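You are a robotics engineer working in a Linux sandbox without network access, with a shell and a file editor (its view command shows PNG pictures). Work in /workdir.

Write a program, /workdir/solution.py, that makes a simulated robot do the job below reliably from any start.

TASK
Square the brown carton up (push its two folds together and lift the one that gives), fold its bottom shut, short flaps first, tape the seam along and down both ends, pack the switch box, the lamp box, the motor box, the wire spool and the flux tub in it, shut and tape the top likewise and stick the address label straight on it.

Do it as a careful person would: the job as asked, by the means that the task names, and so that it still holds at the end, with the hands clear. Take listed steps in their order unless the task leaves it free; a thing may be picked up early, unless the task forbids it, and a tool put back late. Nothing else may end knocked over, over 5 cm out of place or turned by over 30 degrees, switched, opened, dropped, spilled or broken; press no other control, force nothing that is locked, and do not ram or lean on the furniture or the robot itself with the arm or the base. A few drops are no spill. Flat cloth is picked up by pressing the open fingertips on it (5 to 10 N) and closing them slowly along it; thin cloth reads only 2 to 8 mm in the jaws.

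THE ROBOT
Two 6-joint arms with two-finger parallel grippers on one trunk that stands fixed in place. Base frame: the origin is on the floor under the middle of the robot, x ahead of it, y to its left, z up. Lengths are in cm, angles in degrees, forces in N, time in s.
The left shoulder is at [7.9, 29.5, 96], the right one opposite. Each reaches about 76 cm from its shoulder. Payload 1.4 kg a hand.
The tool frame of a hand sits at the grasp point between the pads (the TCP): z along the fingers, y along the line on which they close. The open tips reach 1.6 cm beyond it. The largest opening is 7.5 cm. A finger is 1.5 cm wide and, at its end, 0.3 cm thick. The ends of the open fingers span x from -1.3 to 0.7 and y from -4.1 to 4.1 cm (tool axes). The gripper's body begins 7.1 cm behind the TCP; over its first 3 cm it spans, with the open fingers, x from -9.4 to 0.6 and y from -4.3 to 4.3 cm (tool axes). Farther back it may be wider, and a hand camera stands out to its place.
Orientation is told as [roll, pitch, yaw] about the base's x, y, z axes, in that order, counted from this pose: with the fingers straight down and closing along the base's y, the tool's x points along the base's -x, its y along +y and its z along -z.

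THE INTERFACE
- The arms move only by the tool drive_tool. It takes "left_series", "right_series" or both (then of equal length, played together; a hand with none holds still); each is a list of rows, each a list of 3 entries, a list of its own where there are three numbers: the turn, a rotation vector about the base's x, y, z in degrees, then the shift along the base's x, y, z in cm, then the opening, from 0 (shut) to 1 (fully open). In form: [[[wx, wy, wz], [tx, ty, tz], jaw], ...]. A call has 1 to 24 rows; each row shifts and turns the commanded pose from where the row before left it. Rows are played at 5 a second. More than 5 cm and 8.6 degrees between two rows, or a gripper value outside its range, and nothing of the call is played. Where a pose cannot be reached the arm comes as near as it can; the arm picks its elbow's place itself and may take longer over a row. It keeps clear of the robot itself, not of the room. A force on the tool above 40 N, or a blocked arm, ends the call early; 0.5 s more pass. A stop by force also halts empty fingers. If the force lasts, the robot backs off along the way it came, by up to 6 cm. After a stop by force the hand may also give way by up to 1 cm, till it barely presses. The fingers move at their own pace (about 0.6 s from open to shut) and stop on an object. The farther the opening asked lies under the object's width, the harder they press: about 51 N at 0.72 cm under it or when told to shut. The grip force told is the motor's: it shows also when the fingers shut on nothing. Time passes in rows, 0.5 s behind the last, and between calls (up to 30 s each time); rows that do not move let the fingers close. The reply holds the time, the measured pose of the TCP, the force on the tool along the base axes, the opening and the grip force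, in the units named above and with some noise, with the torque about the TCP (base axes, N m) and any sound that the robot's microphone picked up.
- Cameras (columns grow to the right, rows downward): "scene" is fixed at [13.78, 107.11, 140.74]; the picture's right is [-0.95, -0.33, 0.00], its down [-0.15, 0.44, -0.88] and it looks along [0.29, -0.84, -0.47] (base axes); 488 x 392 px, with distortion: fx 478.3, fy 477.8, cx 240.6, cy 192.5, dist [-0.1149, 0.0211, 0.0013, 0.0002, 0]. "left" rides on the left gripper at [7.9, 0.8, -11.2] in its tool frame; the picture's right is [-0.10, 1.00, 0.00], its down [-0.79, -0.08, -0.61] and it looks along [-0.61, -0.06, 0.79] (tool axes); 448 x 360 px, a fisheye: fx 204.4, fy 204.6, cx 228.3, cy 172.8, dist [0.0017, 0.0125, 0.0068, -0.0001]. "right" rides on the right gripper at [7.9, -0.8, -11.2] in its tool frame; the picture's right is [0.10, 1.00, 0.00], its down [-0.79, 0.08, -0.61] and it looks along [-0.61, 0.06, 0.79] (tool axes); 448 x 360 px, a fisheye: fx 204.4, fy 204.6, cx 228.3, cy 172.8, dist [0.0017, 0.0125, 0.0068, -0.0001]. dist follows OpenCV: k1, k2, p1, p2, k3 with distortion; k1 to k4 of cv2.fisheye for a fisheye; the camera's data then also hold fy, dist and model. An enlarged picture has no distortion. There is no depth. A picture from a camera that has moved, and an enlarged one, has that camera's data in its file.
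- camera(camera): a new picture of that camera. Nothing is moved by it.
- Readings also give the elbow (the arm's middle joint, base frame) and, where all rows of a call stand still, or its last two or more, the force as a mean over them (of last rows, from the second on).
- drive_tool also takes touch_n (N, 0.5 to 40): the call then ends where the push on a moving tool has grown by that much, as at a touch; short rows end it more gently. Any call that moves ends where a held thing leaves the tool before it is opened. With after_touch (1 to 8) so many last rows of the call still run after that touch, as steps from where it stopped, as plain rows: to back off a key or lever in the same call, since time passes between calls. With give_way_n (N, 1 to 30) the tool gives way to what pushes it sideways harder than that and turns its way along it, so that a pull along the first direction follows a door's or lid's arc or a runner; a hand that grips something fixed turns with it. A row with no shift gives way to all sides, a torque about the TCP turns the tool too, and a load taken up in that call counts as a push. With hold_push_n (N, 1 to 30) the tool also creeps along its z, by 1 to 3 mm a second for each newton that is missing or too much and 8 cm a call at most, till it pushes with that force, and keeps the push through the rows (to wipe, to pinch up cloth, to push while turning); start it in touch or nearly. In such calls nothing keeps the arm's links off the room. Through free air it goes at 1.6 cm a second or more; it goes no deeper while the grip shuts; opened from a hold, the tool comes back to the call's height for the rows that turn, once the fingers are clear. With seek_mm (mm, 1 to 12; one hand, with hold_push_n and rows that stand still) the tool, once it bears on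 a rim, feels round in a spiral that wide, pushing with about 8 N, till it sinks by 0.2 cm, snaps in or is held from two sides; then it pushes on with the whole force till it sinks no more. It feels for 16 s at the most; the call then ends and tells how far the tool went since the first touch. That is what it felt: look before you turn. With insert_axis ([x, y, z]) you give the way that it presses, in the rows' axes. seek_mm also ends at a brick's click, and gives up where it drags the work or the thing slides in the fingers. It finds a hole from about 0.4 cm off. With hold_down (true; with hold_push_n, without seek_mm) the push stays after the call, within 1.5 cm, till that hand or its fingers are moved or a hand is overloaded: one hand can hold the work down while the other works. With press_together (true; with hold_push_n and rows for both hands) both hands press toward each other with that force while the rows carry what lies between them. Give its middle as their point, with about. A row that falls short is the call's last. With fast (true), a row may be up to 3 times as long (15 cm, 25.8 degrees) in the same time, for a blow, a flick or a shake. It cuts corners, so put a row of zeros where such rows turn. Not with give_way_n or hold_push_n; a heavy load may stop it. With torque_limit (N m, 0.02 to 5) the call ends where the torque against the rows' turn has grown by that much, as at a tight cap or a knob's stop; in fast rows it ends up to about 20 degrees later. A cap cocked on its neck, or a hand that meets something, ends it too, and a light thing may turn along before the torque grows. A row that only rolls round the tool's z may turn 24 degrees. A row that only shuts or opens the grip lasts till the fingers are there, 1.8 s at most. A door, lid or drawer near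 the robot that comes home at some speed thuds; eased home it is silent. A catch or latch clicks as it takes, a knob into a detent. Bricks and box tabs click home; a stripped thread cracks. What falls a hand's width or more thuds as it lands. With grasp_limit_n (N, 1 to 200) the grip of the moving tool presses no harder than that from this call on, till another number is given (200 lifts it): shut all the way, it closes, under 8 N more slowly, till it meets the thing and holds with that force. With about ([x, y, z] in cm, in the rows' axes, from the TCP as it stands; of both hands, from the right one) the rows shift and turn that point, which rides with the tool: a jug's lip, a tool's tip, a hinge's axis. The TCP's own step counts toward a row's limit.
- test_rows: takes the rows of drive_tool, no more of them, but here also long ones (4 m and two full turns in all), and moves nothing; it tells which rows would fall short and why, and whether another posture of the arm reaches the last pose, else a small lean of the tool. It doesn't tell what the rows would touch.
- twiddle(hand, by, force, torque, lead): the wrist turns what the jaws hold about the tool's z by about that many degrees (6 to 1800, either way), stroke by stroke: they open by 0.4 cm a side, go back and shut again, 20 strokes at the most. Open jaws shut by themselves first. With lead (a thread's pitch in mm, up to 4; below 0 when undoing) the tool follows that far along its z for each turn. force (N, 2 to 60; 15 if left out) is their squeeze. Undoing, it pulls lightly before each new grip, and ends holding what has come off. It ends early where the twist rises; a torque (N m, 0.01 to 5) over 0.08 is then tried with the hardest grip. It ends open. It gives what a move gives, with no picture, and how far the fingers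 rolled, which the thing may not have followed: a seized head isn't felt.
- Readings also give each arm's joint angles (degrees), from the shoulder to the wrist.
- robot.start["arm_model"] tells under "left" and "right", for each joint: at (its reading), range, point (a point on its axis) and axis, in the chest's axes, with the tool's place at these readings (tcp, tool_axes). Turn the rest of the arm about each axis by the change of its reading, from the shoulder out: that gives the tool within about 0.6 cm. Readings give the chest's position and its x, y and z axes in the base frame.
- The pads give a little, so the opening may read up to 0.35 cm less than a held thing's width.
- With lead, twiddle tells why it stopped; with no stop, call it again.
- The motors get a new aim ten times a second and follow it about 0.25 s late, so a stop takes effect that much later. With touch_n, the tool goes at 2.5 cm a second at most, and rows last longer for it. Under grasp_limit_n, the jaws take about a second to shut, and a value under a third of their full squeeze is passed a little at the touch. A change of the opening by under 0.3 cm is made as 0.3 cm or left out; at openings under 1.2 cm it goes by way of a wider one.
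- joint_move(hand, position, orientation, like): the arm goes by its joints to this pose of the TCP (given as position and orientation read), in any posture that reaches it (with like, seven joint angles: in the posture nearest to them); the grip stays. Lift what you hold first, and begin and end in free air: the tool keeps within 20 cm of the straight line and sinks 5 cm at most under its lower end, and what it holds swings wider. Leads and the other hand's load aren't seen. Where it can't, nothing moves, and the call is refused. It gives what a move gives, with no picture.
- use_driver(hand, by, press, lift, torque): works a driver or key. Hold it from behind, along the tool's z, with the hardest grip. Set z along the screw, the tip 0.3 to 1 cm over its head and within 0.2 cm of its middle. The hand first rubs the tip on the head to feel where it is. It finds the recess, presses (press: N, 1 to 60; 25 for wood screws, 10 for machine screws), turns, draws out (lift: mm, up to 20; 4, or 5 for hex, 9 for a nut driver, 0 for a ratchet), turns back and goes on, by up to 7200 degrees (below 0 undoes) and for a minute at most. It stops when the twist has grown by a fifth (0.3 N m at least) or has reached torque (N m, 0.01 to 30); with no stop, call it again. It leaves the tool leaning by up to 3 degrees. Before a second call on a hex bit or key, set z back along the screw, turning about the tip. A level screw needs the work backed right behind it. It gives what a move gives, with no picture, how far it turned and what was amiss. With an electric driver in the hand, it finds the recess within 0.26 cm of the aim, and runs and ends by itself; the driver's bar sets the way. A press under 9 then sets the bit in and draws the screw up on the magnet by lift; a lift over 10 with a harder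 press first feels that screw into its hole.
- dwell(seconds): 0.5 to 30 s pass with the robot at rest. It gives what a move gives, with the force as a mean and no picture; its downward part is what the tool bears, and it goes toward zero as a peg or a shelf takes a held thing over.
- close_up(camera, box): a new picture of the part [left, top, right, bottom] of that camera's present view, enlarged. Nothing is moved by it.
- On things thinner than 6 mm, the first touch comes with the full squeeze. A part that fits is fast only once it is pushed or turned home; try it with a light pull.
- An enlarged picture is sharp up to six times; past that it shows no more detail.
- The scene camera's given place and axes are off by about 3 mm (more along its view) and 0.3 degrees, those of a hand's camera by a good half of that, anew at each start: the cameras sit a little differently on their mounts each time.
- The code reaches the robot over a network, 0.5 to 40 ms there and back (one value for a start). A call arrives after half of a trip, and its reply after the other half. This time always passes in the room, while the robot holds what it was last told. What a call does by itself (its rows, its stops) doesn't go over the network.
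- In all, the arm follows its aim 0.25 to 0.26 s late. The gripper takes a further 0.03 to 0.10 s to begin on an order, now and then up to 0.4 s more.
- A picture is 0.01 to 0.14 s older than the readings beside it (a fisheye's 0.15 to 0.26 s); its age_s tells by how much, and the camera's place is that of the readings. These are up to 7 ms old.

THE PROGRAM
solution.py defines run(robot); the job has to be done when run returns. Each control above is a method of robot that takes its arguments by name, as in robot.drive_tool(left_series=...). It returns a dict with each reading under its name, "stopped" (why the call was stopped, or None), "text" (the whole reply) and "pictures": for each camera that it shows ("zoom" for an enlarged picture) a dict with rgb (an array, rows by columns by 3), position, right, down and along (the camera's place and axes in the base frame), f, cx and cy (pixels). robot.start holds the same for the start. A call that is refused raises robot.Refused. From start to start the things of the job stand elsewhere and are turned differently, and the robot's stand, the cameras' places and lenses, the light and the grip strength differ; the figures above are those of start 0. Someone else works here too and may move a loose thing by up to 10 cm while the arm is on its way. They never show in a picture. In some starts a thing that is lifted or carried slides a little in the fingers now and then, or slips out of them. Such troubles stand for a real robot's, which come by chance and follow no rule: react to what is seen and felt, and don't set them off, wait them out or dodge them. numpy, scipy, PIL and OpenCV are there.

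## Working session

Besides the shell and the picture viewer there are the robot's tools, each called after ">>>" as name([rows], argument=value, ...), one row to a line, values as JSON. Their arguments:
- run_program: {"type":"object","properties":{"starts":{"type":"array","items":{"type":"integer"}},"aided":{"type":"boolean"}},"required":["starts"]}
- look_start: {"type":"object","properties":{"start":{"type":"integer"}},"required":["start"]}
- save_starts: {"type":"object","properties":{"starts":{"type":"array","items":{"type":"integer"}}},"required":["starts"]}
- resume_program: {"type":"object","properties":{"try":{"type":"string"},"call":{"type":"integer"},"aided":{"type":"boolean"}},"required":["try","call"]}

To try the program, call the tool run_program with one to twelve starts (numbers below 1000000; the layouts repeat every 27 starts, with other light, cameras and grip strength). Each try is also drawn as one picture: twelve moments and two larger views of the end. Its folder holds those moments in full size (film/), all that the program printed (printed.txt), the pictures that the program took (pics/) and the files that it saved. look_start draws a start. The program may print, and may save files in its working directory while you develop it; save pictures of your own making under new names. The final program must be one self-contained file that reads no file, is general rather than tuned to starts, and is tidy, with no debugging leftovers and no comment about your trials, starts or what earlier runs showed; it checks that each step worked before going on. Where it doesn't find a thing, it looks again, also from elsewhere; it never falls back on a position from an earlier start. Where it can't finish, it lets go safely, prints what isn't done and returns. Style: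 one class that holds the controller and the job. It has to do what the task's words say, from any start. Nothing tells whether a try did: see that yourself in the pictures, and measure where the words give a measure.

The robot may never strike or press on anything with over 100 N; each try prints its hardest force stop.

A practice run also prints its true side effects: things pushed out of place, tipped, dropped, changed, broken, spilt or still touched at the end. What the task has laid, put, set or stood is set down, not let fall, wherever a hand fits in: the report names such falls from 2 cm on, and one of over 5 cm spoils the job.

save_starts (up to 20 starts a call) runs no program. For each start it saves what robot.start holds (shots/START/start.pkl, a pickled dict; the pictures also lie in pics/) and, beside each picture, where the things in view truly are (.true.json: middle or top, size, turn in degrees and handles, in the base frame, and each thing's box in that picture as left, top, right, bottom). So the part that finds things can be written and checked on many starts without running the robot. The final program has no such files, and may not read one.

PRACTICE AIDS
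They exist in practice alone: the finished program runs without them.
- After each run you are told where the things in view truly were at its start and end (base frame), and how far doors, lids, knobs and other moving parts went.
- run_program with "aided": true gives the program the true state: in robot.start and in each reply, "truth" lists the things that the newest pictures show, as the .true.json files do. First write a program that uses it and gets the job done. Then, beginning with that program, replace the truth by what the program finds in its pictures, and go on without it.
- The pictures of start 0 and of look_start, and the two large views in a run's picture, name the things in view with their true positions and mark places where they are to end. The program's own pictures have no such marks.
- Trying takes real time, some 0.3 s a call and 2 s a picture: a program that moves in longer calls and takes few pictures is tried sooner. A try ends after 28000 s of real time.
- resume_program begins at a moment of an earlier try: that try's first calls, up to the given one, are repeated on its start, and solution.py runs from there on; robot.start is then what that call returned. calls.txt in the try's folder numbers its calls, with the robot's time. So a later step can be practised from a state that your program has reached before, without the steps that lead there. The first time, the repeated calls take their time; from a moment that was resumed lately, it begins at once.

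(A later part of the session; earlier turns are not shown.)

>>> run_program(starts=[45,46,47,48,49,50,61,63], aided=true)

```text
start 45: the program ran to its end; ended at 1650 s after 899 calls; force stops 0; side effects: none; picture: runs/123_start45/film.png
truly, at the start (base frame, cm): brown carton middle [53.4, 14.7, 74.2], turned -100.0 degrees; switch box middle [53.1, 36.5, 75.6], turned -87.0 degrees; brown carton inside top [48.5, 15.6, 81.8], turned -100.0 degrees; lamp box middle [61.6, 40.3, 75.7], turned 2.0 degrees; motor box middle [61.1, 32.7, 76.1], turned -3.0 degrees; wire spool middle [45.6, 40.5, 75.8], turned 90.0 degrees; flux tub middle [45.8, 32.5, 76.3], turned -90.0 degrees; address label middle [57.2, -40.6, 81.5], turned -101.0 degrees; brown carton back bottom flap middle [41.6, 1.6, 75.1], turned to 0.0 degrees (shut 90.0, open 0.0); brown carton right bottom flap middle [41.5, -1.5, 74.4], turned to -0.0 degrees (shut 90.0, open 0.0); brown carton back wall middle [50.8, 0.0, 75.1], turned to 178.0 degrees (shut 90.0, open 0.0); brown carton front bottom flap middle [44.1, 16.3, 74.2], turned to 0.0 degrees (shut 90.0, open 0.0); brown carton left bottom flap middle [45.0, 19.2, 74.8], turned to 0.0 degrees (shut 90.0, open 0.0); brown carton back top flap middle [60.1, -1.6, 75.1], turned to 0.0 degrees (shut 90.0, open 0.0); brown carton left wall middle [53.9, 17.7, 74.8], turned to 2.0 degrees (shut 90.0, open 0.0); blue tape gun middle [54.8, -23.1, 76.9], turned 0.0 degrees
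truly, at the end (base frame, cm): brown carton middle [48.6, 6.4, 79.7], turned -32.0 degrees; address label middle [42.3, -4.2, 85.5], turned -123.0 degrees; order tray middle [53.6, 36.5, 74.6], turned -90.0 degrees; label feeder middle [60.9, -41.3, 77.7], turned -101.0 degrees; blue tape gun middle [55.0, -23.7, 76.9], turned 0.0 degrees; brown carton left wall middle [35.7, 5.4, 79.7], turned to 87.7 degrees (shut 90.0, open 0.0); brown carton back wall middle [40.8, -6.9, 79.7], turned to 92.3 degrees (shut 90.0, open 0.0); brown carton left top flap middle [39.0, 3.5, 84.8], turned to 91.9 degrees (shut 90.0, open 0.0); brown carton back top flap middle [42.9, -3.7, 85.3], turned to 90.1 degrees (shut 90.0, open 0.0); brown carton front top flap middle [46.5, 3.1, 85.3], turned to 90.2 degrees (shut 90.0, open 0.0)
truly, parts that move: brown carton back bottom flap turns from 90 (shut) to 0 (open) degrees: 0 at the start, -14.2 to 90.4 on the way, 90 at the end; brown carton right bottom flap turns from 90 (shut) to 0 (open) degrees: -0 at the start, -0 to 160.4 on the way, 89.7 at the end; brown carton back wall turns from 90 (shut) to 0 (open) degrees: 178 at the start, 45 to 178 on the way, 92.3 at the end; brown carton front bottom flap turns from 90 (shut) to 0 (open) degrees: 0 at the start, -2.8 to 90.4 on the way, 90 at the end; brown carton left bottom flap turns from 90 (shut) to 0 (open) degrees: 0 at the start, 0 to 156.2 on the way, 89.7 at the end; brown carton back top flap turns from 90 (shut) to 0 (open) degrees: 0 at the start, -0.9 to 90.4 on the way, 90.1 at the end; brown carton left wall turns from 90 (shut) to 0 (open) degrees: 2 at the start, 2 to 135 on the way, 87.7 at the end; brown carton left top flap turns from 90 (shut) to 0 (open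) degrees: 0 at the start, -81 to 162.3 on the way, 91.9 at the end
Trouble in taping the bottom: no way is free for the left hand.
Trouble in taping the bottom: no way is free for the left hand.
Trouble in taping the bottom: no way is free for the left hand.
Trouble in folding the short flaps of the top: no way is free for the left hand.
The label sits 0 degrees off straight.
done

start 46: the program ran to its end; ended at 1297 s after 699 calls; force stops 0; side effects: none; picture: runs/123_start46/film.png
truly, at the start (base frame, cm): brown carton middle [46.9, 16.7, 74.2], turned -97.0 degrees; switch box middle [44.5, 40.5, 75.6], turned -87.0 degrees; brown carton inside top [42.0, 17.4, 81.8], turned -97.0 degrees; lamp box middle [53.0, 44.3, 75.7], turned 2.0 degrees; motor box middle [52.5, 36.7, 76.1], turned -3.0 degrees; wire spool middle [37.0, 44.5, 75.8], turned 90.0 degrees; flux tub middle [37.2, 36.5, 76.3], turned -90.0 degrees; address label middle [48.4, -33.4, 81.5], turned -90.0 degrees; brown carton back bottom flap middle [35.7, 3.1, 75.1], turned to 0.0 degrees (shut 90.0, open 0.0); brown carton right bottom flap middle [35.7, 0.0, 74.4], turned to -0.0 degrees (shut 90.0, open 0.0); brown carton back wall middle [45.0, 1.9, 75.1], turned to 178.0 degrees (shut 90.0, open 0.0); blue tape gun middle [41.9, -16.2, 76.9], turned 0.0 degrees; brown carton front bottom flap middle [37.6, 17.9, 74.2], turned to 0.0 degrees (shut 90.0, open 0.0); brown carton left bottom flap middle [38.4, 20.9, 74.8], turned to 0.0 degrees (shut 90.0, open 0.0); brown carton back top flap middle [54.3, 0.7, 75.1], turned to 0.0 degrees (shut 90.0, open 0.0); order tray middle [45.0, 40.5, 74.6], turned -90.0 degrees
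truly, at the end (base frame, cm): brown carton middle [51.1, 11.6, 79.7], turned -32.0 degrees; address label middle [44.8, 1.3, 85.5], turned -122.0 degrees; order tray middle [45.0, 40.5, 74.6], turned -90.0 degrees; label feeder middle [52.2, -33.4, 77.7], turned -90.0 degrees; blue tape gun middle [40.6, -16.8, 76.9], turned 0.0 degrees; brown carton left wall middle [38.2, 10.6, 79.7], turned to 87.4 degrees (shut 90.0, open 0.0); brown carton left top flap middle [41.5, 8.7, 84.8], turned to 91.9 degrees (shut 90.0, open 0.0); brown carton front top flap middle [49.0, 8.4, 85.3], turned to 90.1 degrees (shut 90.0, open 0.0); orange t-shirt middle [58.9, 64.7, 77.1], its own corners (two of the hem, then the upper outer ends) [[62.1, 65.8, 74.9], [59.5, 66.5, 74.1], [53.1, 73.3, 74.1], [61.6, 54.7, 74.2]], the middle of its top edge [54.5, 63.0, 74.2], 21% lying open
truly, parts that move: brown carton back bottom flap turns from 90 (shut) to 0 (open) degrees: 0 at the start, -13.8 to 90.4 on the way, 90 at the end; brown carton right bottom flap turns from 90 (shut) to 0 (open) degrees: -0 at the start, -0 to 162.5 on the way, 89.7 at the end; brown carton back wall turns from 90 (shut) to 0 (open) degrees: 178 at the start, 45 to 178 on the way, 92.6 at the end; brown carton front bottom flap turns from 90 (shut) to 0 (open) degrees: 0 at the start, -2.2 to 90.3 on the way, 90 at the end; brown carton left bottom flap turns from 90 (shut) to 0 (open) degrees: 0 at the start, 0 to 156.2 on the way, 89.7 at the end; brown carton back top flap turns from 90 (shut) to 0 (open) degrees: 0 at the start, -0.2 to 90.4 on the way, 90.1 at the end; brown carton left wall turns from 90 (shut) to 0 (open) degrees: 2 at the start, 2 to 135 on the way, 87.4 at the end; brown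 carton left top flap turns from 90 (shut) to 0 (open) degrees: 0 at the start, -80.7 to 163.9 on the way, 91.9 at the end
Trouble in taping the bottom: the tape gun has turned in the fingers.
The label sits 1 degrees off straight.
done

start 47: the program ran to its end; ended at 1259 s after 656 calls; force stops 0; side effects: none; picture: runs/123_start47/film.png
truly, at the start (base frame, cm): brown carton middle [42.2, 5.7, 74.2], turned -92.0 degrees; switch box middle [44.5, 30.5, 75.6], turned -87.0 degrees; brown carton inside top [37.2, 5.9, 81.8], turned -92.0 degrees; lamp box middle [53.0, 34.3, 75.7], turned 2.0 degrees; motor box middle [52.5, 26.7, 76.1], turned -3.0 degrees; wire spool middle [37.0, 34.5, 75.8], turned 90.0 degrees; flux tub middle [37.2, 26.5, 76.3], turned -90.0 degrees; address label middle [43.7, -46.0, 81.5], turned -113.0 degrees; label feeder middle [47.2, -47.4, 77.7], turned -113.0 degrees; order tray middle [45.0, 30.5, 74.6], turned -90.0 degrees; brown carton left bottom flap middle [33.3, 9.0, 74.8], turned to 0.0 degrees (shut 90.0, open 0.0); blue tape gun middle [46.0, -27.0, 76.9], turned 12.0 degrees; brown carton front bottom flap middle [32.8, 6.1, 74.2], turned to 0.0 degrees (shut 90.0, open 0.0); brown carton left wall middle [42.3, 8.7, 74.8], turned to 2.0 degrees (shut 90.0, open 0.0); brown carton right bottom flap middle [32.5, -12.0, 74.4], turned to -0.0 degrees (shut 90.0, open 0.0); brown carton left top flap middle [51.3, 8.4, 74.8], turned to 0.0 degrees (shut 90.0, open 0.0)
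truly, at the end (base frame, cm): brown carton middle [47.2, 6.7, 79.7], turned -34.0 degrees; address label middle [40.8, -3.3, 85.5], turned -124.0 degrees; label feeder middle [47.2, -47.4, 77.7], turned -113.0 degrees; order tray middle [45.0, 30.5, 74.6], turned -90.0 degrees; blue tape gun middle [44.8, -27.1, 76.9], turned 12.0 degrees; orange t-shirt middle [58.9, 54.7, 77.1], its own corners (two of the hem, then the upper outer ends) [[62.1, 55.8, 74.9], [59.5, 56.5, 74.1], [53.1, 63.3, 74.1], [61.6, 44.7, 74.2]], the middle of its top edge [54.5, 53.0, 74.2], 21% lying open; brown carton left wall middle [34.3, 6.0, 79.7], turned to 87.4 degrees (shut 90.0, open 0.0); brown carton back wall middle [39.2, -6.5, 79.7], turned to 92.6 degrees (shut 90.0, open 0.0); brown carton left top flap middle [37.6, 4.0, 84.8], turned to 92.1 degrees (shut 90.0, open 0.0); brown carton back top flap middle [41.3, -3.3, 85.3], turned to 90.2 degrees (shut 90.0, open 0.0); brown carton front top flap middle [45.1, 3.5, 85.3], turned to 90.0 degrees (shut 90.0, open 0.0); brown carton right top flap middle [48.8, -3.9, 84.8], turned to 92.4 degrees (shut 90.0, open 0.0)
truly, parts that move: brown carton left bottom flap turns from 90 (shut) to 0 (open) degrees: 0 at the start, 0 to 157 on the way, 89.7 at the end; brown carton front bottom flap turns from 90 (shut) to 0 (open) degrees: 0 at the start, -4.5 to 90.3 on the way, 90 at the end; brown carton left wall turns from 90 (shut) to 0 (open) degrees: 2 at the start, 2 to 135 on the way, 87.4 at the end; brown carton right bottom flap turns from 90 (shut) to 0 (open) degrees: -0 at the start, -0 to 157.7 on the way, 89.7 at the end; brown carton left top flap turns from 90 (shut) to 0 (open) degrees: 0 at the start, -81.3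 to 162.3 on the way, 92.1 at the end; brown carton right wall turns from 90 (shut) to 0 (open) degrees: 2 at the start, 2 to 135 on the way, 87.4 at the end; brown carton back bottom flap turns from 90 (shut) to 0 (open) degrees: 0 at the start, -13.9 to 90.3 on the way, 90 at the end; brown carton back wall turns from 90 (shut) to 0 (open) degrees: 178 at the start, 45 to 178 on the way, 92.6 at the end
Trouble in folding the short flaps of the top: no way is free for the left hand.
The label sits 0 degrees off straight.
done

start 48: the program ran to its end; ended at 1393 s after 710 calls; force stops 0; side effects: none; picture: runs/123_start48/film.png
truly, at the start (base frame, cm): brown carton middle [52.6, 23.8, 74.2], turned -74.0 degrees; switch box middle [43.3, 49.7, 75.6], turned 2.0 degrees; brown carton inside top [47.8, 22.5, 81.8], turned -74.0 degrees; lamp box middle [39.6, 58.2, 75.7], turned 91.0 degrees; motor box middle [47.2, 57.6, 76.1], turned 86.0 degrees; wire spool middle [39.2, 42.2, 75.8], turned 179.0 degrees; flux tub middle [47.2, 42.3, 76.3], turned -1.0 degrees; address label middle [55.0, -29.8, 81.5], turned -109.0 degrees; order tray middle [43.3, 50.2, 74.6], turned -1.0 degrees; brown carton back bottom flap middle [47.7, 6.9, 75.1], turned to 0.0 degrees (shut 90.0, open 0.0); brown carton left bottom flap middle [43.1, 24.3, 74.8], turned to 0.0 degrees (shut 90.0, open 0.0); blue tape gun middle [48.3, -10.7, 76.9], turned 7.0 degrees; brown carton front bottom flap middle [43.6, 21.3, 74.2], turned to 0.0 degrees (shut 90.0, open 0.0); brown carton left wall middle [51.8, 26.7, 74.8], turned to 2.0 degrees (shut 90.0, open 0.0); brown carton back wall middle [56.7, 9.4, 75.1], turned to 178.0 degrees (shut 90.0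, open 0.0); brown carton left top flap middle [60.5, 29.2, 74.8], turned to 0.0 degrees (shut 90.0, open 0.0)
truly, at the end (base frame, cm): brown carton middle [49.9, 17.1, 79.7], turned -20.0 degrees; address label middle [46.0, 5.8, 85.5], turned -110.0 degrees; order tray middle [43.3, 50.2, 74.6], turned -1.0 degrees; brown carton left top flap middle [41.2, 12.3, 84.6], turned to 94.3 degrees (shut 90.0, open 0.0); brown carton left wall middle [37.6, 13.4, 79.7], turned to 87.4 degrees (shut 90.0, open 0.0); brown carton front top flap middle [48.6, 13.5, 85.3], turned to 90.0 degrees (shut 90.0, open 0.0); label feeder middle [58.6, -31.0, 77.7], turned -109.0 degrees; brown carton back top flap middle [46.6, 6.1, 85.3], turned to 90.1 degrees (shut 90.0, open 0.0); blue tape gun middle [47.5, -10.8, 76.9], turned 7.0 degrees
truly, parts that move: brown carton back bottom flap turns from 90 (shut) to 0 (open) degrees: 0 at the start, -14.9 to 90.3 on the way, 90 at the end; brown carton left bottom flap turns from 90 (shut) to 0 (open) degrees: 0 at the start, 0 to 155.3 on the way, 89.7 at the end; brown carton front bottom flap turns from 90 (shut) to 0 (open) degrees: 0 at the start, -3.6 to 90.4 on the way, 90 at the end; brown carton left wall turns from 90 (shut) to 0 (open) degrees: 2 at the start, 2 to 135 on the way, 87.4 at the end; brown carton back wall turns from 90 (shut) to 0 (open) degrees: 178 at the start, 45 to 178 on the way, 92.6 at the end; brown carton left top flap turns from 90 (shut) to 0 (open) degrees: 0 at the start, -81.3 to 167.2 on the way, 94.3 at the end; brown carton front top flap turns from 90 (shut) to 0 (open) degrees: 0 at the start, -16.9 to 90.4 on the way, 90 at the end; brown carton back top flap turns from 90 (shut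) to 0 (open) degrees: 0 at the start, -1.3 to 90.4 on the way, 90.1 at the end
Trouble in squaring the carton: an arm was stopped: stopped in row 3 (right hand): the arm was blocked (hand on something outside); the commanded pose is now the measured one.
Trouble in packing the wire spool: an arm was stopped: stopped in row 5 (left hand): the held thing left the tool; the commanded pose is now the measured one.
The label sits 0 degrees off straight.
done

start 49: the program ran to its end; ended at 1381 s after 726 calls; force stops 0; side effects: none; picture: runs/123_start49/film.png
truly, at the start (base frame, cm): switch box middle [54.5, 40.5, 75.6], turned -87.0 degrees; brown carton inside top [47.1, 15.9, 81.8], turned -88.0 degrees; lamp box middle [63.0, 44.3, 75.7], turned 2.0 degrees; motor box middle [62.5, 36.7, 76.1], turned -3.0 degrees; wire spool middle [47.0, 44.5, 75.8], turned 90.0 degrees; flux tub middle [47.2, 36.5, 76.3], turned -90.0 degrees; address label middle [63.9, -36.3, 81.5], turned -100.0 degrees; brown carton back bottom flap middle [43.2, 0.8, 75.1], turned to 0.0 degrees (shut 90.0, open 0.0); brown carton front bottom flap middle [42.7, 15.7, 74.2], turned to 0.0 degrees (shut 90.0, open 0.0); brown carton left bottom flap middle [43.0, 18.8, 74.8], turned to 0.0 degrees (shut 90.0, open 0.0); brown carton back wall middle [52.6, 1.1, 75.1], turned to 178.0 degrees (shut 90.0, open 0.0); brown carton left wall middle [52.0, 19.1, 74.8], turned to 2.0 degrees (shut 90.0, open 0.0); blue tape gun middle [55.1, -18.0, 76.9], turned 7.0 degrees; brown carton back top flap middle [62.0, 1.4, 75.1], turned to 0.0 degrees (shut 90.0, open 0.0); order tray middle [55.0, 40.5, 74.6], turned -90.0 degrees; brown carton left top flap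 middle [60.9, 19.4, 74.8], turned to 0.0 degrees (shut 90.0, open 0.0)
truly, at the end (base frame, cm): brown carton middle [48.3, 7.4, 79.7], turned -33.0 degrees; address label middle [41.8, -2.7, 85.5], turned -122.0 degrees; order tray middle [55.0, 40.5, 74.6], turned -90.0 degrees; brown carton left wall middle [35.4, 6.7, 79.7], turned to 87.4 degrees (shut 90.0, open 0.0); brown carton left top flap middle [38.7, 4.8, 84.8], turned to 91.8 degrees (shut 90.0, open 0.0); blue tape gun middle [54.5, -18.9, 76.9], turned 6.0 degrees; brown carton back wall middle [40.4, -5.7, 79.7], turned to 92.6 degrees (shut 90.0, open 0.0); brown carton front top flap middle [46.2, 4.2, 85.3], turned to 90.1 degrees (shut 90.0, open 0.0); brown carton back top flap middle [42.5, -2.6, 85.3], turned to 90.1 degrees (shut 90.0, open 0.0); label feeder middle [67.7, -37.0, 77.7], turned -100.0 degrees
truly, parts that move: brown carton back bottom flap turns from 90 (shut) to 0 (open) degrees: 0 at the start, -14.2 to 90.4 on the way, 90 at the end; brown carton front bottom flap turns from 90 (shut) to 0 (open) degrees: 0 at the start, -2 to 90.3 on the way, 90 at the end; brown carton left bottom flap turns from 90 (shut) to 0 (open) degrees: 0 at the start, 0 to 156.3 on the way, 89.7 at the end; brown carton back wall turns from 90 (shut) to 0 (open) degrees: 178 at the start, 45 to 178 on the way, 92.6 at the end; brown carton left wall turns from 90 (shut) to 0 (open) degrees: 2 at the start, 2 to 135 on the way, 87.4 at the end; brown carton back top flap turns from 90 (shut) to 0 (open) degrees: 0 at the start, -1.2 to 90.4 on the way, 90.1 at the end; brown carton left top flap turns from 90 (shut) to 0 (open) degrees: 0 at the start, -79.8 to 163.5 on the way, 91.8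 at the end; brown carton front top flap turns from 90 (shut) to 0 (open) degrees: 0 at the start, -17.8 to 90.4 on the way, 90.1 at the end
Trouble in clearing the gun away: the tape gun has turned in the fingers.
Trouble in packing the motor box: an arm was stopped: stopped in row 5 (left hand): the held thing left the tool; the commanded pose is now the measured one.
Trouble in folding the short flaps of the top: no way is free for the left hand.
The label sits 2 degrees off straight.
done

start 50: the program ran to its end; ended at 1306 s after 675 calls; force stops 0; side effects: none; picture: runs/123_start50/film.png
truly, at the start (base frame, cm): switch box middle [49.5, 45.5, 75.6], turned -87.0 degrees; brown carton inside top [42.7, 24.3, 81.8], turned -90.0 degrees; lamp box middle [58.0, 49.3, 75.7], turned 2.0 degrees; motor box middle [57.5, 41.7, 76.1], turned -3.0 degrees; wire spool middle [42.0, 49.5, 75.8], turned 90.0 degrees; flux tub middle [42.2, 41.5, 76.3], turned -90.0 degrees; address label middle [60.5, -29.7, 81.5], turned -123.0 degrees; brown carton back bottom flap middle [38.4, 9.3, 75.1], turned to 0.0 degrees (shut 90.0, open 0.0); brown carton back wall middle [47.8, 9.4, 75.1], turned to 178.0 degrees (shut 90.0, open 0.0); brown carton front bottom flap middle [38.3, 24.3, 74.2], turned to 0.0 degrees (shut 90.0, open 0.0); blue tape gun middle [52.2, -11.3, 76.9], turned 17.0 degrees; brown carton left bottom flap middle [38.7, 27.3, 74.8], turned to 0.0 degrees (shut 90.0, open 0.0); brown carton back top flap middle [57.2, 9.4, 75.1], turned to 0.0 degrees (shut 90.0, open 0.0); brown carton left wall middle [47.7, 27.4, 74.8], turned to 2.0 degrees (shut 90.0, open 0.0); order tray middle [50.0, 45.5, 74.6], turned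 -90.0 degrees; brown carton left top flap middle [56.7, 27.4, 74.8], turned to 0.0 degrees (shut 90.0, open 0.0)
truly, at the end (base frame, cm): brown carton middle [54.6, 17.1, 79.7], turned -31.0 degrees; address label middle [48.5, 6.6, 85.5], turned -120.0 degrees; order tray middle [50.0, 45.5, 74.6], turned -90.0 degrees; brown carton left wall middle [41.8, 15.9, 79.7], turned to 87.4 degrees (shut 90.0, open 0.0); brown carton left top flap middle [45.1, 14.1, 84.8], turned to 91.9 degrees (shut 90.0, open 0.0); brown carton front top flap middle [52.7, 13.8, 85.3], turned to 90.1 degrees (shut 90.0, open 0.0); label feeder middle [63.7, -31.7, 77.7], turned -123.0 degrees; brown carton back top flap middle [49.2, 6.9, 85.3], turned to 90.1 degrees (shut 90.0, open 0.0); brown carton front bottom flap middle [52.7, 13.8, 74.2], turned to 90.0 degrees (shut 90.0, open 0.0)
truly, parts that move: brown carton back bottom flap turns from 90 (shut) to 0 (open) degrees: 0 at the start, -15.2 to 90.4 on the way, 90 at the end; brown carton back wall turns from 90 (shut) to 0 (open) degrees: 178 at the start, 45 to 178 on the way, 92.6 at the end; brown carton front bottom flap turns from 90 (shut) to 0 (open) degrees: 0 at the start, -2.2 to 90.3 on the way, 90 at the end; brown carton left bottom flap turns from 90 (shut) to 0 (open) degrees: 0 at the start, 0 to 155 on the way, 89.7 at the end; brown carton back top flap turns from 90 (shut) to 0 (open) degrees: 0 at the start, -1.5 to 90.4 on the way, 90.1 at the end; brown carton left wall turns from 90 (shut) to 0 (open) degrees: 2 at the start, 2 to 135 on the way, 87.4 at the end; brown carton left top flap turns from 90 (shut) to 0 (open) degrees: 0 at the start, -81.5 to 162.7 on the way, 91.9 at the end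; brown carton right wall turns from 90 (shut) to 0 (open) degrees: 2 at the start, 2 to 95.5 on the way, 87.4 at the end
Trouble in folding the short flaps of the top: no way is free for the left hand.
The label sits 1 degrees off straight.
done

start 61: the program ran to its end; ended at 1539 s after 849 calls; force stops 0; side effects: none; picture: runs/123_start61/film.png
truly, at the start (base frame, cm): brown carton middle [39.2, 3.6, 74.2], turned -106.0 degrees; switch box middle [38.2, 25.8, 75.6], turned -87.0 degrees; brown carton inside top [34.4, 5.0, 81.8], turned -106.0 degrees; lamp box middle [46.7, 29.6, 75.7], turned 2.0 degrees; motor box middle [46.2, 22.0, 76.1], turned -3.0 degrees; wire spool middle [30.7, 29.9, 75.8], turned 90.0 degrees; flux tub middle [30.9, 21.9, 76.3], turned -90.0 degrees; address label middle [48.1, -51.5, 81.5], turned -92.0 degrees; brown carton back wall middle [34.9, -10.8, 75.1], turned to 178.0 degrees (shut 90.0, open 0.0); brown carton back bottom flap middle [25.9, -8.1, 75.1], turned to 0.0 degrees (shut 90.0, open 0.0); brown carton right bottom flap middle [25.5, -11.1, 74.4], turned to -0.0 degrees (shut 90.0, open 0.0); order tray middle [38.7, 25.8, 74.6], turned -90.0 degrees; brown carton back top flap middle [43.9, -13.4, 75.1], turned to 0.0 degrees (shut 90.0, open 0.0); brown carton left bottom flap middle [31.4, 9.0, 74.8], turned to 0.0 degrees (shut 90.0, open 0.0); brown carton front bottom flap middle [30.2, 6.2, 74.2], turned to 0.0 degrees (shut 90.0, open 0.0); brown carton left wall middle [40.0, 6.5, 74.8], turned to 2.0 degrees (shut 90.0, open 0.0)
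truly, at the end (base frame, cm): brown carton middle [46.6, 3.4, 79.7], turned -32.0 degrees; address label middle [40.2, -6.8, 85.5], turned -120.0 degrees; blue tape gun middle [41.2, -33.5, 76.9], turned 9.0 degrees; order tray middle [38.7, 25.8, 74.6], turned -90.0 degrees; label feeder middle [51.9, -51.7, 77.7], turned -92.0 degrees; orange t-shirt middle [53.9, 49.7, 77.1], its own corners (two of the hem, then the upper outer ends) [[57.1, 50.8, 74.9], [54.5, 51.5, 74.1], [48.1, 58.3, 74.1], [56.6, 39.7, 74.2]], the middle of its top edge [49.5, 48.0, 74.2], 21% lying open; brown carton back wall middle [39.1, -10.0, 79.7], turned to 92.4 degrees (shut 90.0, open 0.0); brown carton back top flap middle [41.1, -6.8, 85.3], turned to 90.2 degrees (shut 90.0, open 0.0); brown carton right top flap middle [48.6, -7.1, 84.8], turned to 92.3 degrees (shut 90.0, open 0.0); brown carton right wall middle [51.9, -9.0, 79.7], turned to 87.6 degrees (shut 90.0, open 0.0); brown carton left wall middle [33.7, 2.3, 79.7], turned to 87.6 degrees (shut 90.0, open 0.0); brown carton left top flap middle [37.1, 0.4, 84.8], turned to 91.8 degrees (shut 90.0, open 0.0)
truly, parts that move: brown carton back wall turns from 90 (shut) to 0 (open) degrees: 178 at the start, 45 to 178 on the way, 92.4 at the end; brown carton back bottom flap turns from 90 (shut) to 0 (open) degrees: 0 at the start, -15.5 to 90.3 on the way, 90 at the end; brown carton right bottom flap turns from 90 (shut) to 0 (open) degrees: -0 at the start, -0 to 157.3 on the way, 89.7 at the end; brown carton back top flap turns from 90 (shut) to 0 (open) degrees: 0 at the start, -1.6 to 90.4 on the way, 90.2 at the end; brown carton left bottom flap turns from 90 (shut) to 0 (open) degrees: 0 at the start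, 0 to 156.4 on the way, 89.7 at the end; brown carton front bottom flap turns from 90 (shut) to 0 (open) degrees: 0 at the start, -4.4 to 90.4 on the way, 90 at the end; brown carton left wall turns from 90 (shut) to 0 (open) degrees: 2 at the start, 2 to 135 on the way, 87.6 at the end; brown carton front top flap turns from 90 (shut) to 0 (open) degrees: 0 at the start, -17.2 to 90.4 on the way, 90.1 at the end
Trouble in taping the bottom: no way is free for the left hand.
Trouble in taping the bottom: no way is free for the left hand.
The label sits 1 degrees off straight.
done

start 63: the program ran to its end; ended at 1402 s after 738 calls; force stops 0; side effects: none; picture: runs/123_start63/film.png
truly, at the start (base frame, cm): brown carton middle [52.2, 11.1, 74.2], turned -93.0 degrees; switch box middle [54.5, 35.5, 75.6], turned -87.0 degrees; brown carton inside top [47.2, 11.3, 81.8], turned -93.0 degrees; lamp box middle [63.0, 39.3, 75.7], turned 2.0 degrees; motor box middle [62.5, 31.7, 76.1], turned -3.0 degrees; wire spool middle [47.0, 39.5, 75.8], turned 90.0 degrees; flux tub middle [47.2, 31.5, 76.3], turned -90.0 degrees; address label middle [54.4, -43.1, 81.5], turned -57.0 degrees; brown carton back bottom flap middle [42.1, -3.4, 75.1], turned to 0.0 degrees (shut 90.0, open 0.0); brown carton right bottom flap middle [42.3, -6.5, 74.4], turned to -0.0 degrees (shut 90.0, open 0.0); brown carton left bottom flap middle [43.4, 14.5, 74.8], turned to 0.0 degrees (shut 90.0, open 0.0); brown carton front bottom flap middle [42.8, 11.5, 74.2], turned to 0.0 degrees (shut 90.0, open 0.0); order tray middle [55.0, 35.5, 74.6], turned -90.0 degrees; brown carton back wall middle [51.4, -3.9, 75.1], turned to 178.0 degrees (shut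 90.0, open 0.0); brown carton left wall middle [52.3, 14.1, 74.8], turned to 2.0 degrees (shut 90.0, open 0.0); brown carton back top flap middle [60.8, -4.4, 75.1], turned to 0.0 degrees (shut 90.0, open 0.0)
truly, at the end (base frame, cm): brown carton middle [43.6, 8.0, 79.7], turned -4.0 degrees; address label middle [42.9, -3.9, 85.5], turned -92.0 degrees; label feeder middle [57.6, -41.0, 77.7], turned -57.0 degrees; order tray middle [55.0, 35.5, 74.6], turned -90.0 degrees; blue tape gun middle [53.5, -22.1, 76.9], turned -3.0 degrees; brown carton back wall middle [43.3, -7.3, 79.7], turned to 92.6 degrees (shut 90.0, open 0.0); brown carton front top flap middle [43.4, 4.2, 85.3], turned to 89.9 degrees (shut 90.0, open 0.0); brown carton back top flap middle [43.5, -3.5, 85.3], turned to 89.9 degrees (shut 90.0, open 0.0); brown carton left top flap middle [36.6, 0.9, 84.8], turned to 92.2 degrees (shut 90.0, open 0.0)
truly, parts that move: brown carton back bottom flap turns from 90 (shut) to 0 (open) degrees: 0 at the start, -15.4 to 90.3 on the way, 90 at the end; brown carton right bottom flap turns from 90 (shut) to 0 (open) degrees: -0 at the start, -0 to 158.9 on the way, 89.7 at the end; brown carton left bottom flap turns from 90 (shut) to 0 (open) degrees: 0 at the start, 0 to 155.9 on the way, 89.7 at the end; brown carton front bottom flap turns from 90 (shut) to 0 (open) degrees: 0 at the start, -4.5 to 90.3 on the way, 90 at the end; brown carton back wall turns from 90 (shut) to 0 (open) degrees: 178 at the start, 45 to 178 on the way, 92.6 at the end; brown carton left wall turns from 90 (shut) to 0 (open) degrees: 2 at the start, 2 to 135 on the way, 87.4 at the end; brown carton back top flap turns from 90 (shut) to 0 (open) degrees: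 0 at the start, -1.1 to 90.4 on the way, 89.9 at the end; brown carton left top flap turns from 90 (shut) to 0 (open) degrees: 0 at the start, -80.2 to 164 on the way, 92.2 at the end
Trouble in packing the switch box: an arm was stopped: stopped in row 5 (left hand): the held thing left the tool; the commanded pose is now the measured one.
The label sits 1 degrees off straight.
done
```

```bash
cd /workdir; for n in 45 46 47 48 49 50 61 63; do echo "--- $n"; grep -n -B2 "TROUBLE" runs/123_start$n/log.txt | grep -v "TROUBLE\|^--" | cut -c1-230; done
```

```text
--- 45
25-#251 t485   roll (0.5, 1.3, -20, 0, -7) ..rrr rip [1.7 0.1 1.2] box [-0.2  0.1 -0.1] gun off [-0.2 -0.4  0.3]
26-#252 t488   travel failed left [49.41  9.71 97.22] [ 8. 59. 33. 96. 51. 77.] margin -7 gaps [2.41 2.52]
38-#324 t594   roll (0.5, 1.3, -20, 0, -7) ..rrr rip [ 2.  -0.   1.2] box [ 0.1 -0.  -0.8] gun off [-0.2 -0.4  0.3]
39-#325 t597   travel failed left [49.25  9.89 97.22] [ 8. 58. 36. 95. 51. 77.] margin -5 gaps [2.25 2.52]
51-#398 t708   roll (0.5, 1.3, -20, 0, -7) r.rrr rip [1.9 0.1 1.3] box [ 0.2  0.  -0.8] gun off [-0.3 -0.3  0.3]
52-#399 t710   travel failed left [49.47 10.   97.22] [ 8. 60. 31. 97. 51. 76.] margin -8 gaps [2.57 2.52]
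100-#661 t1222   travel failed left [29.75 10.   88.1 ] [ 43. -14. 152.  -4.  96.   6.] margin 24 gaps [4.86 0.31]
101-#661 t1222   slow travel attempt/fold_short_flaps 11s
--- 46
21-#216 t437   seat run_tape lean 25 [-4.2 -1.7  0.6] true axis [ 0.5 -0.1 -1. ]
22-#228 t447   seat tape lean 19 [-4.4 -1.7  1.6] true axis [ 0.1 -0.4  0.1]
--- 47
57-#410 t814   travel failed left [28.48 10.22 87.89] [ 45. -17. 154.  -4.  98.   7.] margin 22 gaps [5.03 0.21]
58-#410 t814   slow travel attempt/fold_short_flaps 8s
--- 48
10-#92 t173   ! settle attempt/square_up/slide_flat/lead/settle None
11-#93 t174   ! settle attempt/square_up/slide_flat/lead/settle None
54-#382 t773   ! play attempt/pack/pick/nudge stopped in row 5 (left hand): the held thing left the tool; the commanded pose is now the measured one
55-#383 t774   ! settle attempt/pack/pick/nudge/settle None
--- 49
5-#70 t128   seat clear_gun_away lean 10 [-7.1 -1.8 -0.1] true axis [-0.1 -0.2  0.4]
6-#72 t130   travel failed right [ 47.87 -40.69  81.78] [-16.  42.  83.  55. 100.  89.] margin 31 gaps [5.33 4.27]
64-#433 t847   ! play attempt/pack/pick/nudge stopped in row 5 (left hand): the held thing left the tool; the commanded pose is now the measured one
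65-#434 t848   ! settle attempt/pack/pick/nudge/settle None
77-#485 t958   travel failed left [29.82 11.18 88.38] [ 40. -17. 153.  -3.  94.   4.] margin 23 gaps [5.22 0.47]
78-#485 t958   slow travel attempt/fold_short_flaps 11s
--- 50
61-#427 t856   travel failed left [28.57  9.79 87.9 ] [ 45. -16. 153.  -4.  98.   7.] margin 22 gaps [5.   0.21]
62-#427 t856   slow travel attempt/fold_short_flaps 8s
--- 61
26-#271 t522   roll (0.5, 1.3, -20, 0, -7) r.rrr rip [2.1 0.1 1.3] box [-0.5  0.  -0.1] gun off [-0.1 -0.4  0.1]
27-#272 t525   travel failed left [47.92  5.85 97.22] [13. 58. 35. 94. 51. 79.] margin -7 gaps [2.19 2.52]
39-#350 t646   roll (0.5, 1.3, -20, 0, -7) r.rrr rip [1.9 0.2 1.3] box [ 0.  -0.  -0.1] gun off [-0.2 -0.4  0.2]
40-#351 t648   travel failed left [47.71  6.02 97.22] [13. 58. 35. 94. 51. 78.] margin -8 gaps [2.29 2.52]
--- 63
53-#402 t785   ! play attempt/pack/pick/nudge stopped in row 5 (left hand): the held thing left the tool; the commanded pose is now the measured one
54-#403 t785   ! settle attempt/pack/pick/nudge/settle None
```

```bash
cd /workdir; sed -n '/def take_gun/,/def clear_gun_away/p;/def draw_back/,/def lay_down/p' src/g_job.py; sed -n '/^def route/,$p' src/f_plan.py | head -50
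```

```text
    def take_gun(self, grasp):
        if self.grasp is not None:
            self.free_hand('right')
        for _ in range(4):
            G = flat(*place_of(self.find('tape gun', 'right'))) @ GUN_MIDDLE
            self.travel('right', shifted(G @ grasp, 7 * Z), .8)
            if not self.still_there('tape gun', 'right'):
                continue
            self.arrive('right', G @ grasp)
            self.grip('right', 0, grasp_limit_n=200)
            if 1.8 < self.width('right') < 3.6:
                self.grasp = inv(G) @ self.tool('right')
                self.load['right'] = load_balls(inv(self.grasp), GUN_BALLS)
                del self.places['tape gun']
                self.drive({'right': self.bearing('right', shifted(G @ self.grasp, 5 * Z))}, 1.5)
                return self.check_gun()
            self.grip('right', .8)
            self.nudge('right', 7 * Z)
        raise RuntimeError('the tape gun cannot be grasped')

    def check_gun(self):
        """Sees how the gun sits in the fingers, since it may turn in them."""
        if self.width('right') < 1.5:
            raise RuntimeError('the tape gun is lost')
        view, T = self.see('right'), self.tool('right')
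        swung = swung_grasp(view, T, self.grasp)
        self.grasp = fit_grasp(view, T, self.grasp if swung is None else swung)
        self.load['right'] = load_balls(inv(self.grasp), GUN_BALLS)

    def put_gun(self, place):
        """Lays the gun down; if it hangs further than the hand can make up for, its head lands first."""
        def lying():
            return flat(*place_of(place)) @ GUN_MIDDLE @ leaning(self.grasp, min(lean_of(self.grasp), 42))

        self.travel('right', shifted(lying(), Z * max(5, .4 * lean_of(self.grasp) - 12)))
        self.check_gun()
        self.drive({'right': [self.bearing('right', shifted(lying(), .7 * Z)), lying()]}, 1)
        if (self.tool('right') - lying())[2, 3] > 2:
            raise RuntimeError('the tape gun does not come down')
        self.grip('right', .8)
        self.grasp, self.load['right'], self.places['tape gun'] = None, NO_LOAD, place
        self.nudge('right', 7 * Z)

    def clear_gun_away(self):
    def draw_back(self, far=5):
        self.drive({hand: self.tool(hand) @ pose(-far * Z) for hand in HANDS})

    def fold_short_flaps(self):
        """Folds them in and presses one after the other down into the carton, so that they stay shut."""
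        def stance(hand, angle):
            s = np.interp(angle, SHORT_ANGLES, range(3))
            A, B = SHORT_STANCES[hand][min(int(s), 1):][:2]
            return blend(pose(R=A), pose(R=B), s - min(int(s), 1))[:3, :3]

        for _ in range(3):
            self.set_carton_right()
            start = self.box.numbers[4:6].copy()
            if start.min() > 80:
                return
            on_flap = self.on_flaps((L, R), stance, 5.8, .5)

            def contact(hand, angle, out=.5):
                return on_flap(hand, angle, out, np.interp(angle, [10, 45], [4.8, 5.8]))

            for hand, angle in zip(HANDS, start):
                self.travel(hand, contact(hand, angle, 3)[0], 0)
                self.arrive(hand, contact(hand, angle, 1.6)[0], 1)
            stages = [start] + [np.maximum(start, a) for a in (-30, -15, 0, 8, 18, 30, 45, 60, 78, 96, 115) if a > start.min()]
            stages += [(115, 135), (115, 150), (115, 162), (115, 162), (115, 120), (135, 120), (150, 120), (162, 120), (162, 120), (120, 115)]
            self.lead(contact, stages, -2 * Y, [-3, -7, -3], [3, 0, 3])
            self.lead(contact, [(120, 115), 60], 0 * Y, 0, 0)
            self.draw_back()
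            self.box.numbers[3:6] = 2 if self.box.depth == OPEN_DEPTH else self.box.numbers[3], 90, 90
            self.measure_carton((L, R))
        if self.box.numbers[4:6].min() < 70:
            raise RuntimeError('the short flaps do not stay shut')

    def fold_long_flaps(self):
        for _ in range(3):
            self.set_carton_right()
            start = self.box.numbers[[4 + F, 4 + N]]
            contact = self.on_flaps((F, N), lambda hand, angle: LONG_STANCES[hand], 6, .5, (-1, 1))
            for hand, angle in zip(HANDS, start):
                self.travel(hand, contact(hand, angle, 2.5)[0], 0)
            self.lead(contact, [start] + [np.maximum(start, a) for a in (10, 22, 36, 50, 65, 80, 92, 98, 98) if a > start.min()], -2 * Y, [-3, -9, -3], [3, 0, 3])
            self.lead(contact, [96, 60, 30], 0 * Y, 0, 0)
            self.draw_back()
            self.box.numbers[6:] = 50
            self.measure_carton((N, F), 1.5)
            if self.box.numbers[6:].min() > 40:
                return
        raise RuntimeError('the long flaps do not stay folded')

    def spread_short_flaps(self):
        """Bends them outward to make room for the hand."""
        for _ in range(3):
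            self.set_carton_right()
            start = self.box.numbers[4:6].copy()
            contact = self.on_flaps((L, R), lambda hand, angle: SPREAD_STANCES[hand], 6, -.5)
            for hand, angle in zip(HANDS, start):
                self.travel(hand, contact(hand, angle, -2, 9.5)[0], 0)
            self.drive({hand: contact(hand, angle, -1.5)[0] for hand, angle in zip(HANDS, start)})
            self.lead(contact, [start] + [np.minimum(start, a) for a in (0, -10, -22, -36, -52, -68, -85)], 2 * Y, [-3, 0, -3], [3, 7, 3])
            self.drive({hand: [contact(hand, angle, out)[0] for angle, out in ((-60, -.5), (-35, -1), (-20, -2.5))] for hand in HANDS}, 1.5)
            self.drive({hand: shifted(self.tool(hand), 4 * Z) for hand in HANDS})
            self.box.numbers[4:6] = -40
            self.measure_carton((L, R))
            if self.box.numbers[4:6].max() < -25:
                return
        raise RuntimeError('the short flaps do not stay open')

    # ------------------------------------------------------------ taping

    def roll(self, S, way):
        """Rolls the gun through these stations, keeping it on the seam; returns where the roller has got to."""
        drift = 0
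        for x, z, lean, along, down in way:
            T = shifted(gun_on_carton(S, x, z, lean), drift * S[:3, 1]) @ self.grasp
            self.drive({'right': self.bearing('right', T, S[:3, :3] @ [along, 0, down])}, .8)
            roller = app(inv(S) @ self.tool('right') @ inv(self.grasp), ROLLER)
            drift = np.clip(drift - .7 * roller[1], -1, 1)
        return roller

    def press_down(self, T, force):
        self.drive({'left': loaded('left', T, (-Z * force, app(T, TIP)))}, 1)

    def tape(self):
        """Tapes the seam, and once more if the pictures show a gap."""
        for again in (False, True):
            self.set_carton_right()
            self.box.numbers[6:] = 50
            self.run_tape()
            views = self.measure_carton()
            views.append(self.look('right', app(rim(self.box), [10.85, 0, -2]), 20, self.box.numbers[2] - 45, 40, 15))
            seam, *ends = tape_shown(views, self.box)
            if DEBUG: DEBUG.append(('tape', seam, *ends))
            if seam > .85 and min(ends) > .45 or again and seam > .6:
                return
        raise RuntimeError('the tape does not hold')

    def run_tape(self):
        """Holds the long flaps shut with the left hand and rolls the tape up one end, along the seam and down the other."""
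        self.retire('left')
        self.take_gun(TAPING_GRASP)
        S = rim(self.box)
        self.travel('right', gun_on_carton(S, 14.5, -5, -20) @ self.grasp)
        self.check_gun()
        if lean_of(self.grasp) > 17:
            raise RuntimeError('the tape gun has turned in the fingers')
        self.travel('left', S @ tip_pose([-7.5, 0, 7.8], END_HOLD), .9)
        for z, jaw, force in ((4.3, .8, 0), (2.5, .65, 5), (1, .5, 10), (.2, .42, 13)):
            self.jaw['left'] = jaw
            self.press_down(S @ tip_pose([-7.5, 0, z], END_HOLD), force)
        self.box.numbers[4:] = 90
        if self.roll(S, TAPE_START)[0] > 10.6:
            self.roll(S, [(8, 2.4, -20, 0, 0), (8.5, 2, -20, 0, 0)])
        self.check_gun()
        self.roll(S, TAPE_FIRST_HALF)
        self.drive({'left': [S @ tip_pose([-8, 0, z], END_HOLD) for z in (0, 3)]}, 1)
        self.travel('left', S @ tip_pose([-1, 6.5, 3], SIDE_HOLD), 0)
        self.press_down(S @ tip_pose([-1, 5.7, .5], SIDE_HOLD), 14)
        self.check_gun()
        self.roll(S, TAPE_SECOND_HALF)
        for z, push in ((-5.6, 6.5), (-6.1, 8.5), (-6.6, 10.5)):
            self.roll(S, [(-12.1, z, 54, push, 0)])
            if 'rip' in self.sounds():
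                break
        for lean, push in ((52, 3), (44, 3), (36, 3), (30, 4), (24, 5), (18, 6)):
            self.roll(S, [(-12.1, z, lean, push, 0)])
            if 'snap' in self.sounds():
                break
        self.roll(S, [(-12.3, z, lean, 0, 0), (-16.5, z, lean, 0, 0)])
        self.drive({'left': [S @ tip_pose(p, SIDE_HOLD) for p in ([-1, 5.7, .5], [-1, 6.2, 3.5])]})
        self.retire('left')
        self.drive({'right': self.bearing('right', gun_on_carton(S, -18, 4, lean) @ self.grasp)}, 2)
        self.put_gun(self.gun_spot)

    # ------------------------------------------------------------ turning the carton over

    def lay_down(self):
def route(start, goal, gap, room):
    """Joint angles that lead from start to goal with this much room, less only near the ends; or None."""
    ends = np.array([start, goal])
    tight = np.minimum(gap(ends), room) - .25

    def free(Q):
        return gap(Q) >= np.minimum((tight + .15 * norm((Q[:, None] - ends) * JOINT_LEVERS)).min(1), room)

    def clear(a, b):
        Q = between(a, b, 1)
        return free(Q[::-4]).all() and free(Q).all()

    if clear(start, goal):
        return [start, goal]
    rng = np.random.default_rng(0)
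    for count in (300, 800):
        along = start + (goal - start) * np.clip(rng.uniform(-.6, 1.6, (count, 1)), 0, 1)
        nodes = np.clip(along + rng.normal(size=(count, 6)) * rng.uniform(2, 30, (count, 1)), LIMITS[:, 0] + 7, LIMITS[:, 1] - 7)
        nodes = np.vstack([ends, nodes[free(nodes)]])
        cost, tried = norm((nodes[:, None] - nodes) * JOINT_LEVERS) ** 1.6 + 5, {}
        for _ in range(count // 2):
            before = dijkstra(cost, indices=1, return_predecessors=True)[1]
            way = [0]
            while way[-1] > 1 or len(way) == 1:
                way.append(before[way[-1]])
            if way[-1] < 0:
                break
            for leg in zip(way, way[1:]):
                if leg not in tried:
                    tried[leg] = clear(*nodes[list(leg)])
                if not tried[leg]:
                    cost[leg] = cost[leg[::-1]] = 0
            if all(tried[leg] for leg in zip(way, way[1:])):
                short = [0]
                while short[-1] < len(way) - 1:
                    short.append(next(k for k in range(len(way) - 1, 0, -1) if k == short[-1] + 1 or clear(nodes[way[short[-1]]], nodes[way[k]])))
                return [nodes[way[k]] for k in short]
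    return None


def cramping(T, blocks, boxes, room):
    """By how much these blocks, set down at each of the poses T, come nearer to the boxes than room."""
    P = app(T, np.vstack([app(B, oblong(-h[0], h[0], -h[1], h[1], 0, 2)[:, :3]) for B, h in blocks]) * [1, 1, 0] + .6 * Z)
    lack = np.maximum(room - np.array([box_gap(P, B, half) for B, half in boxes]), 0)
    return (lack.max(-1) + .1 * np.maximum(lack - room, 0).sum(-1)).sum(0)


def place_of(T):
    return np.array([T[0, 3], T[1, 3], yaw_of(T)])
```

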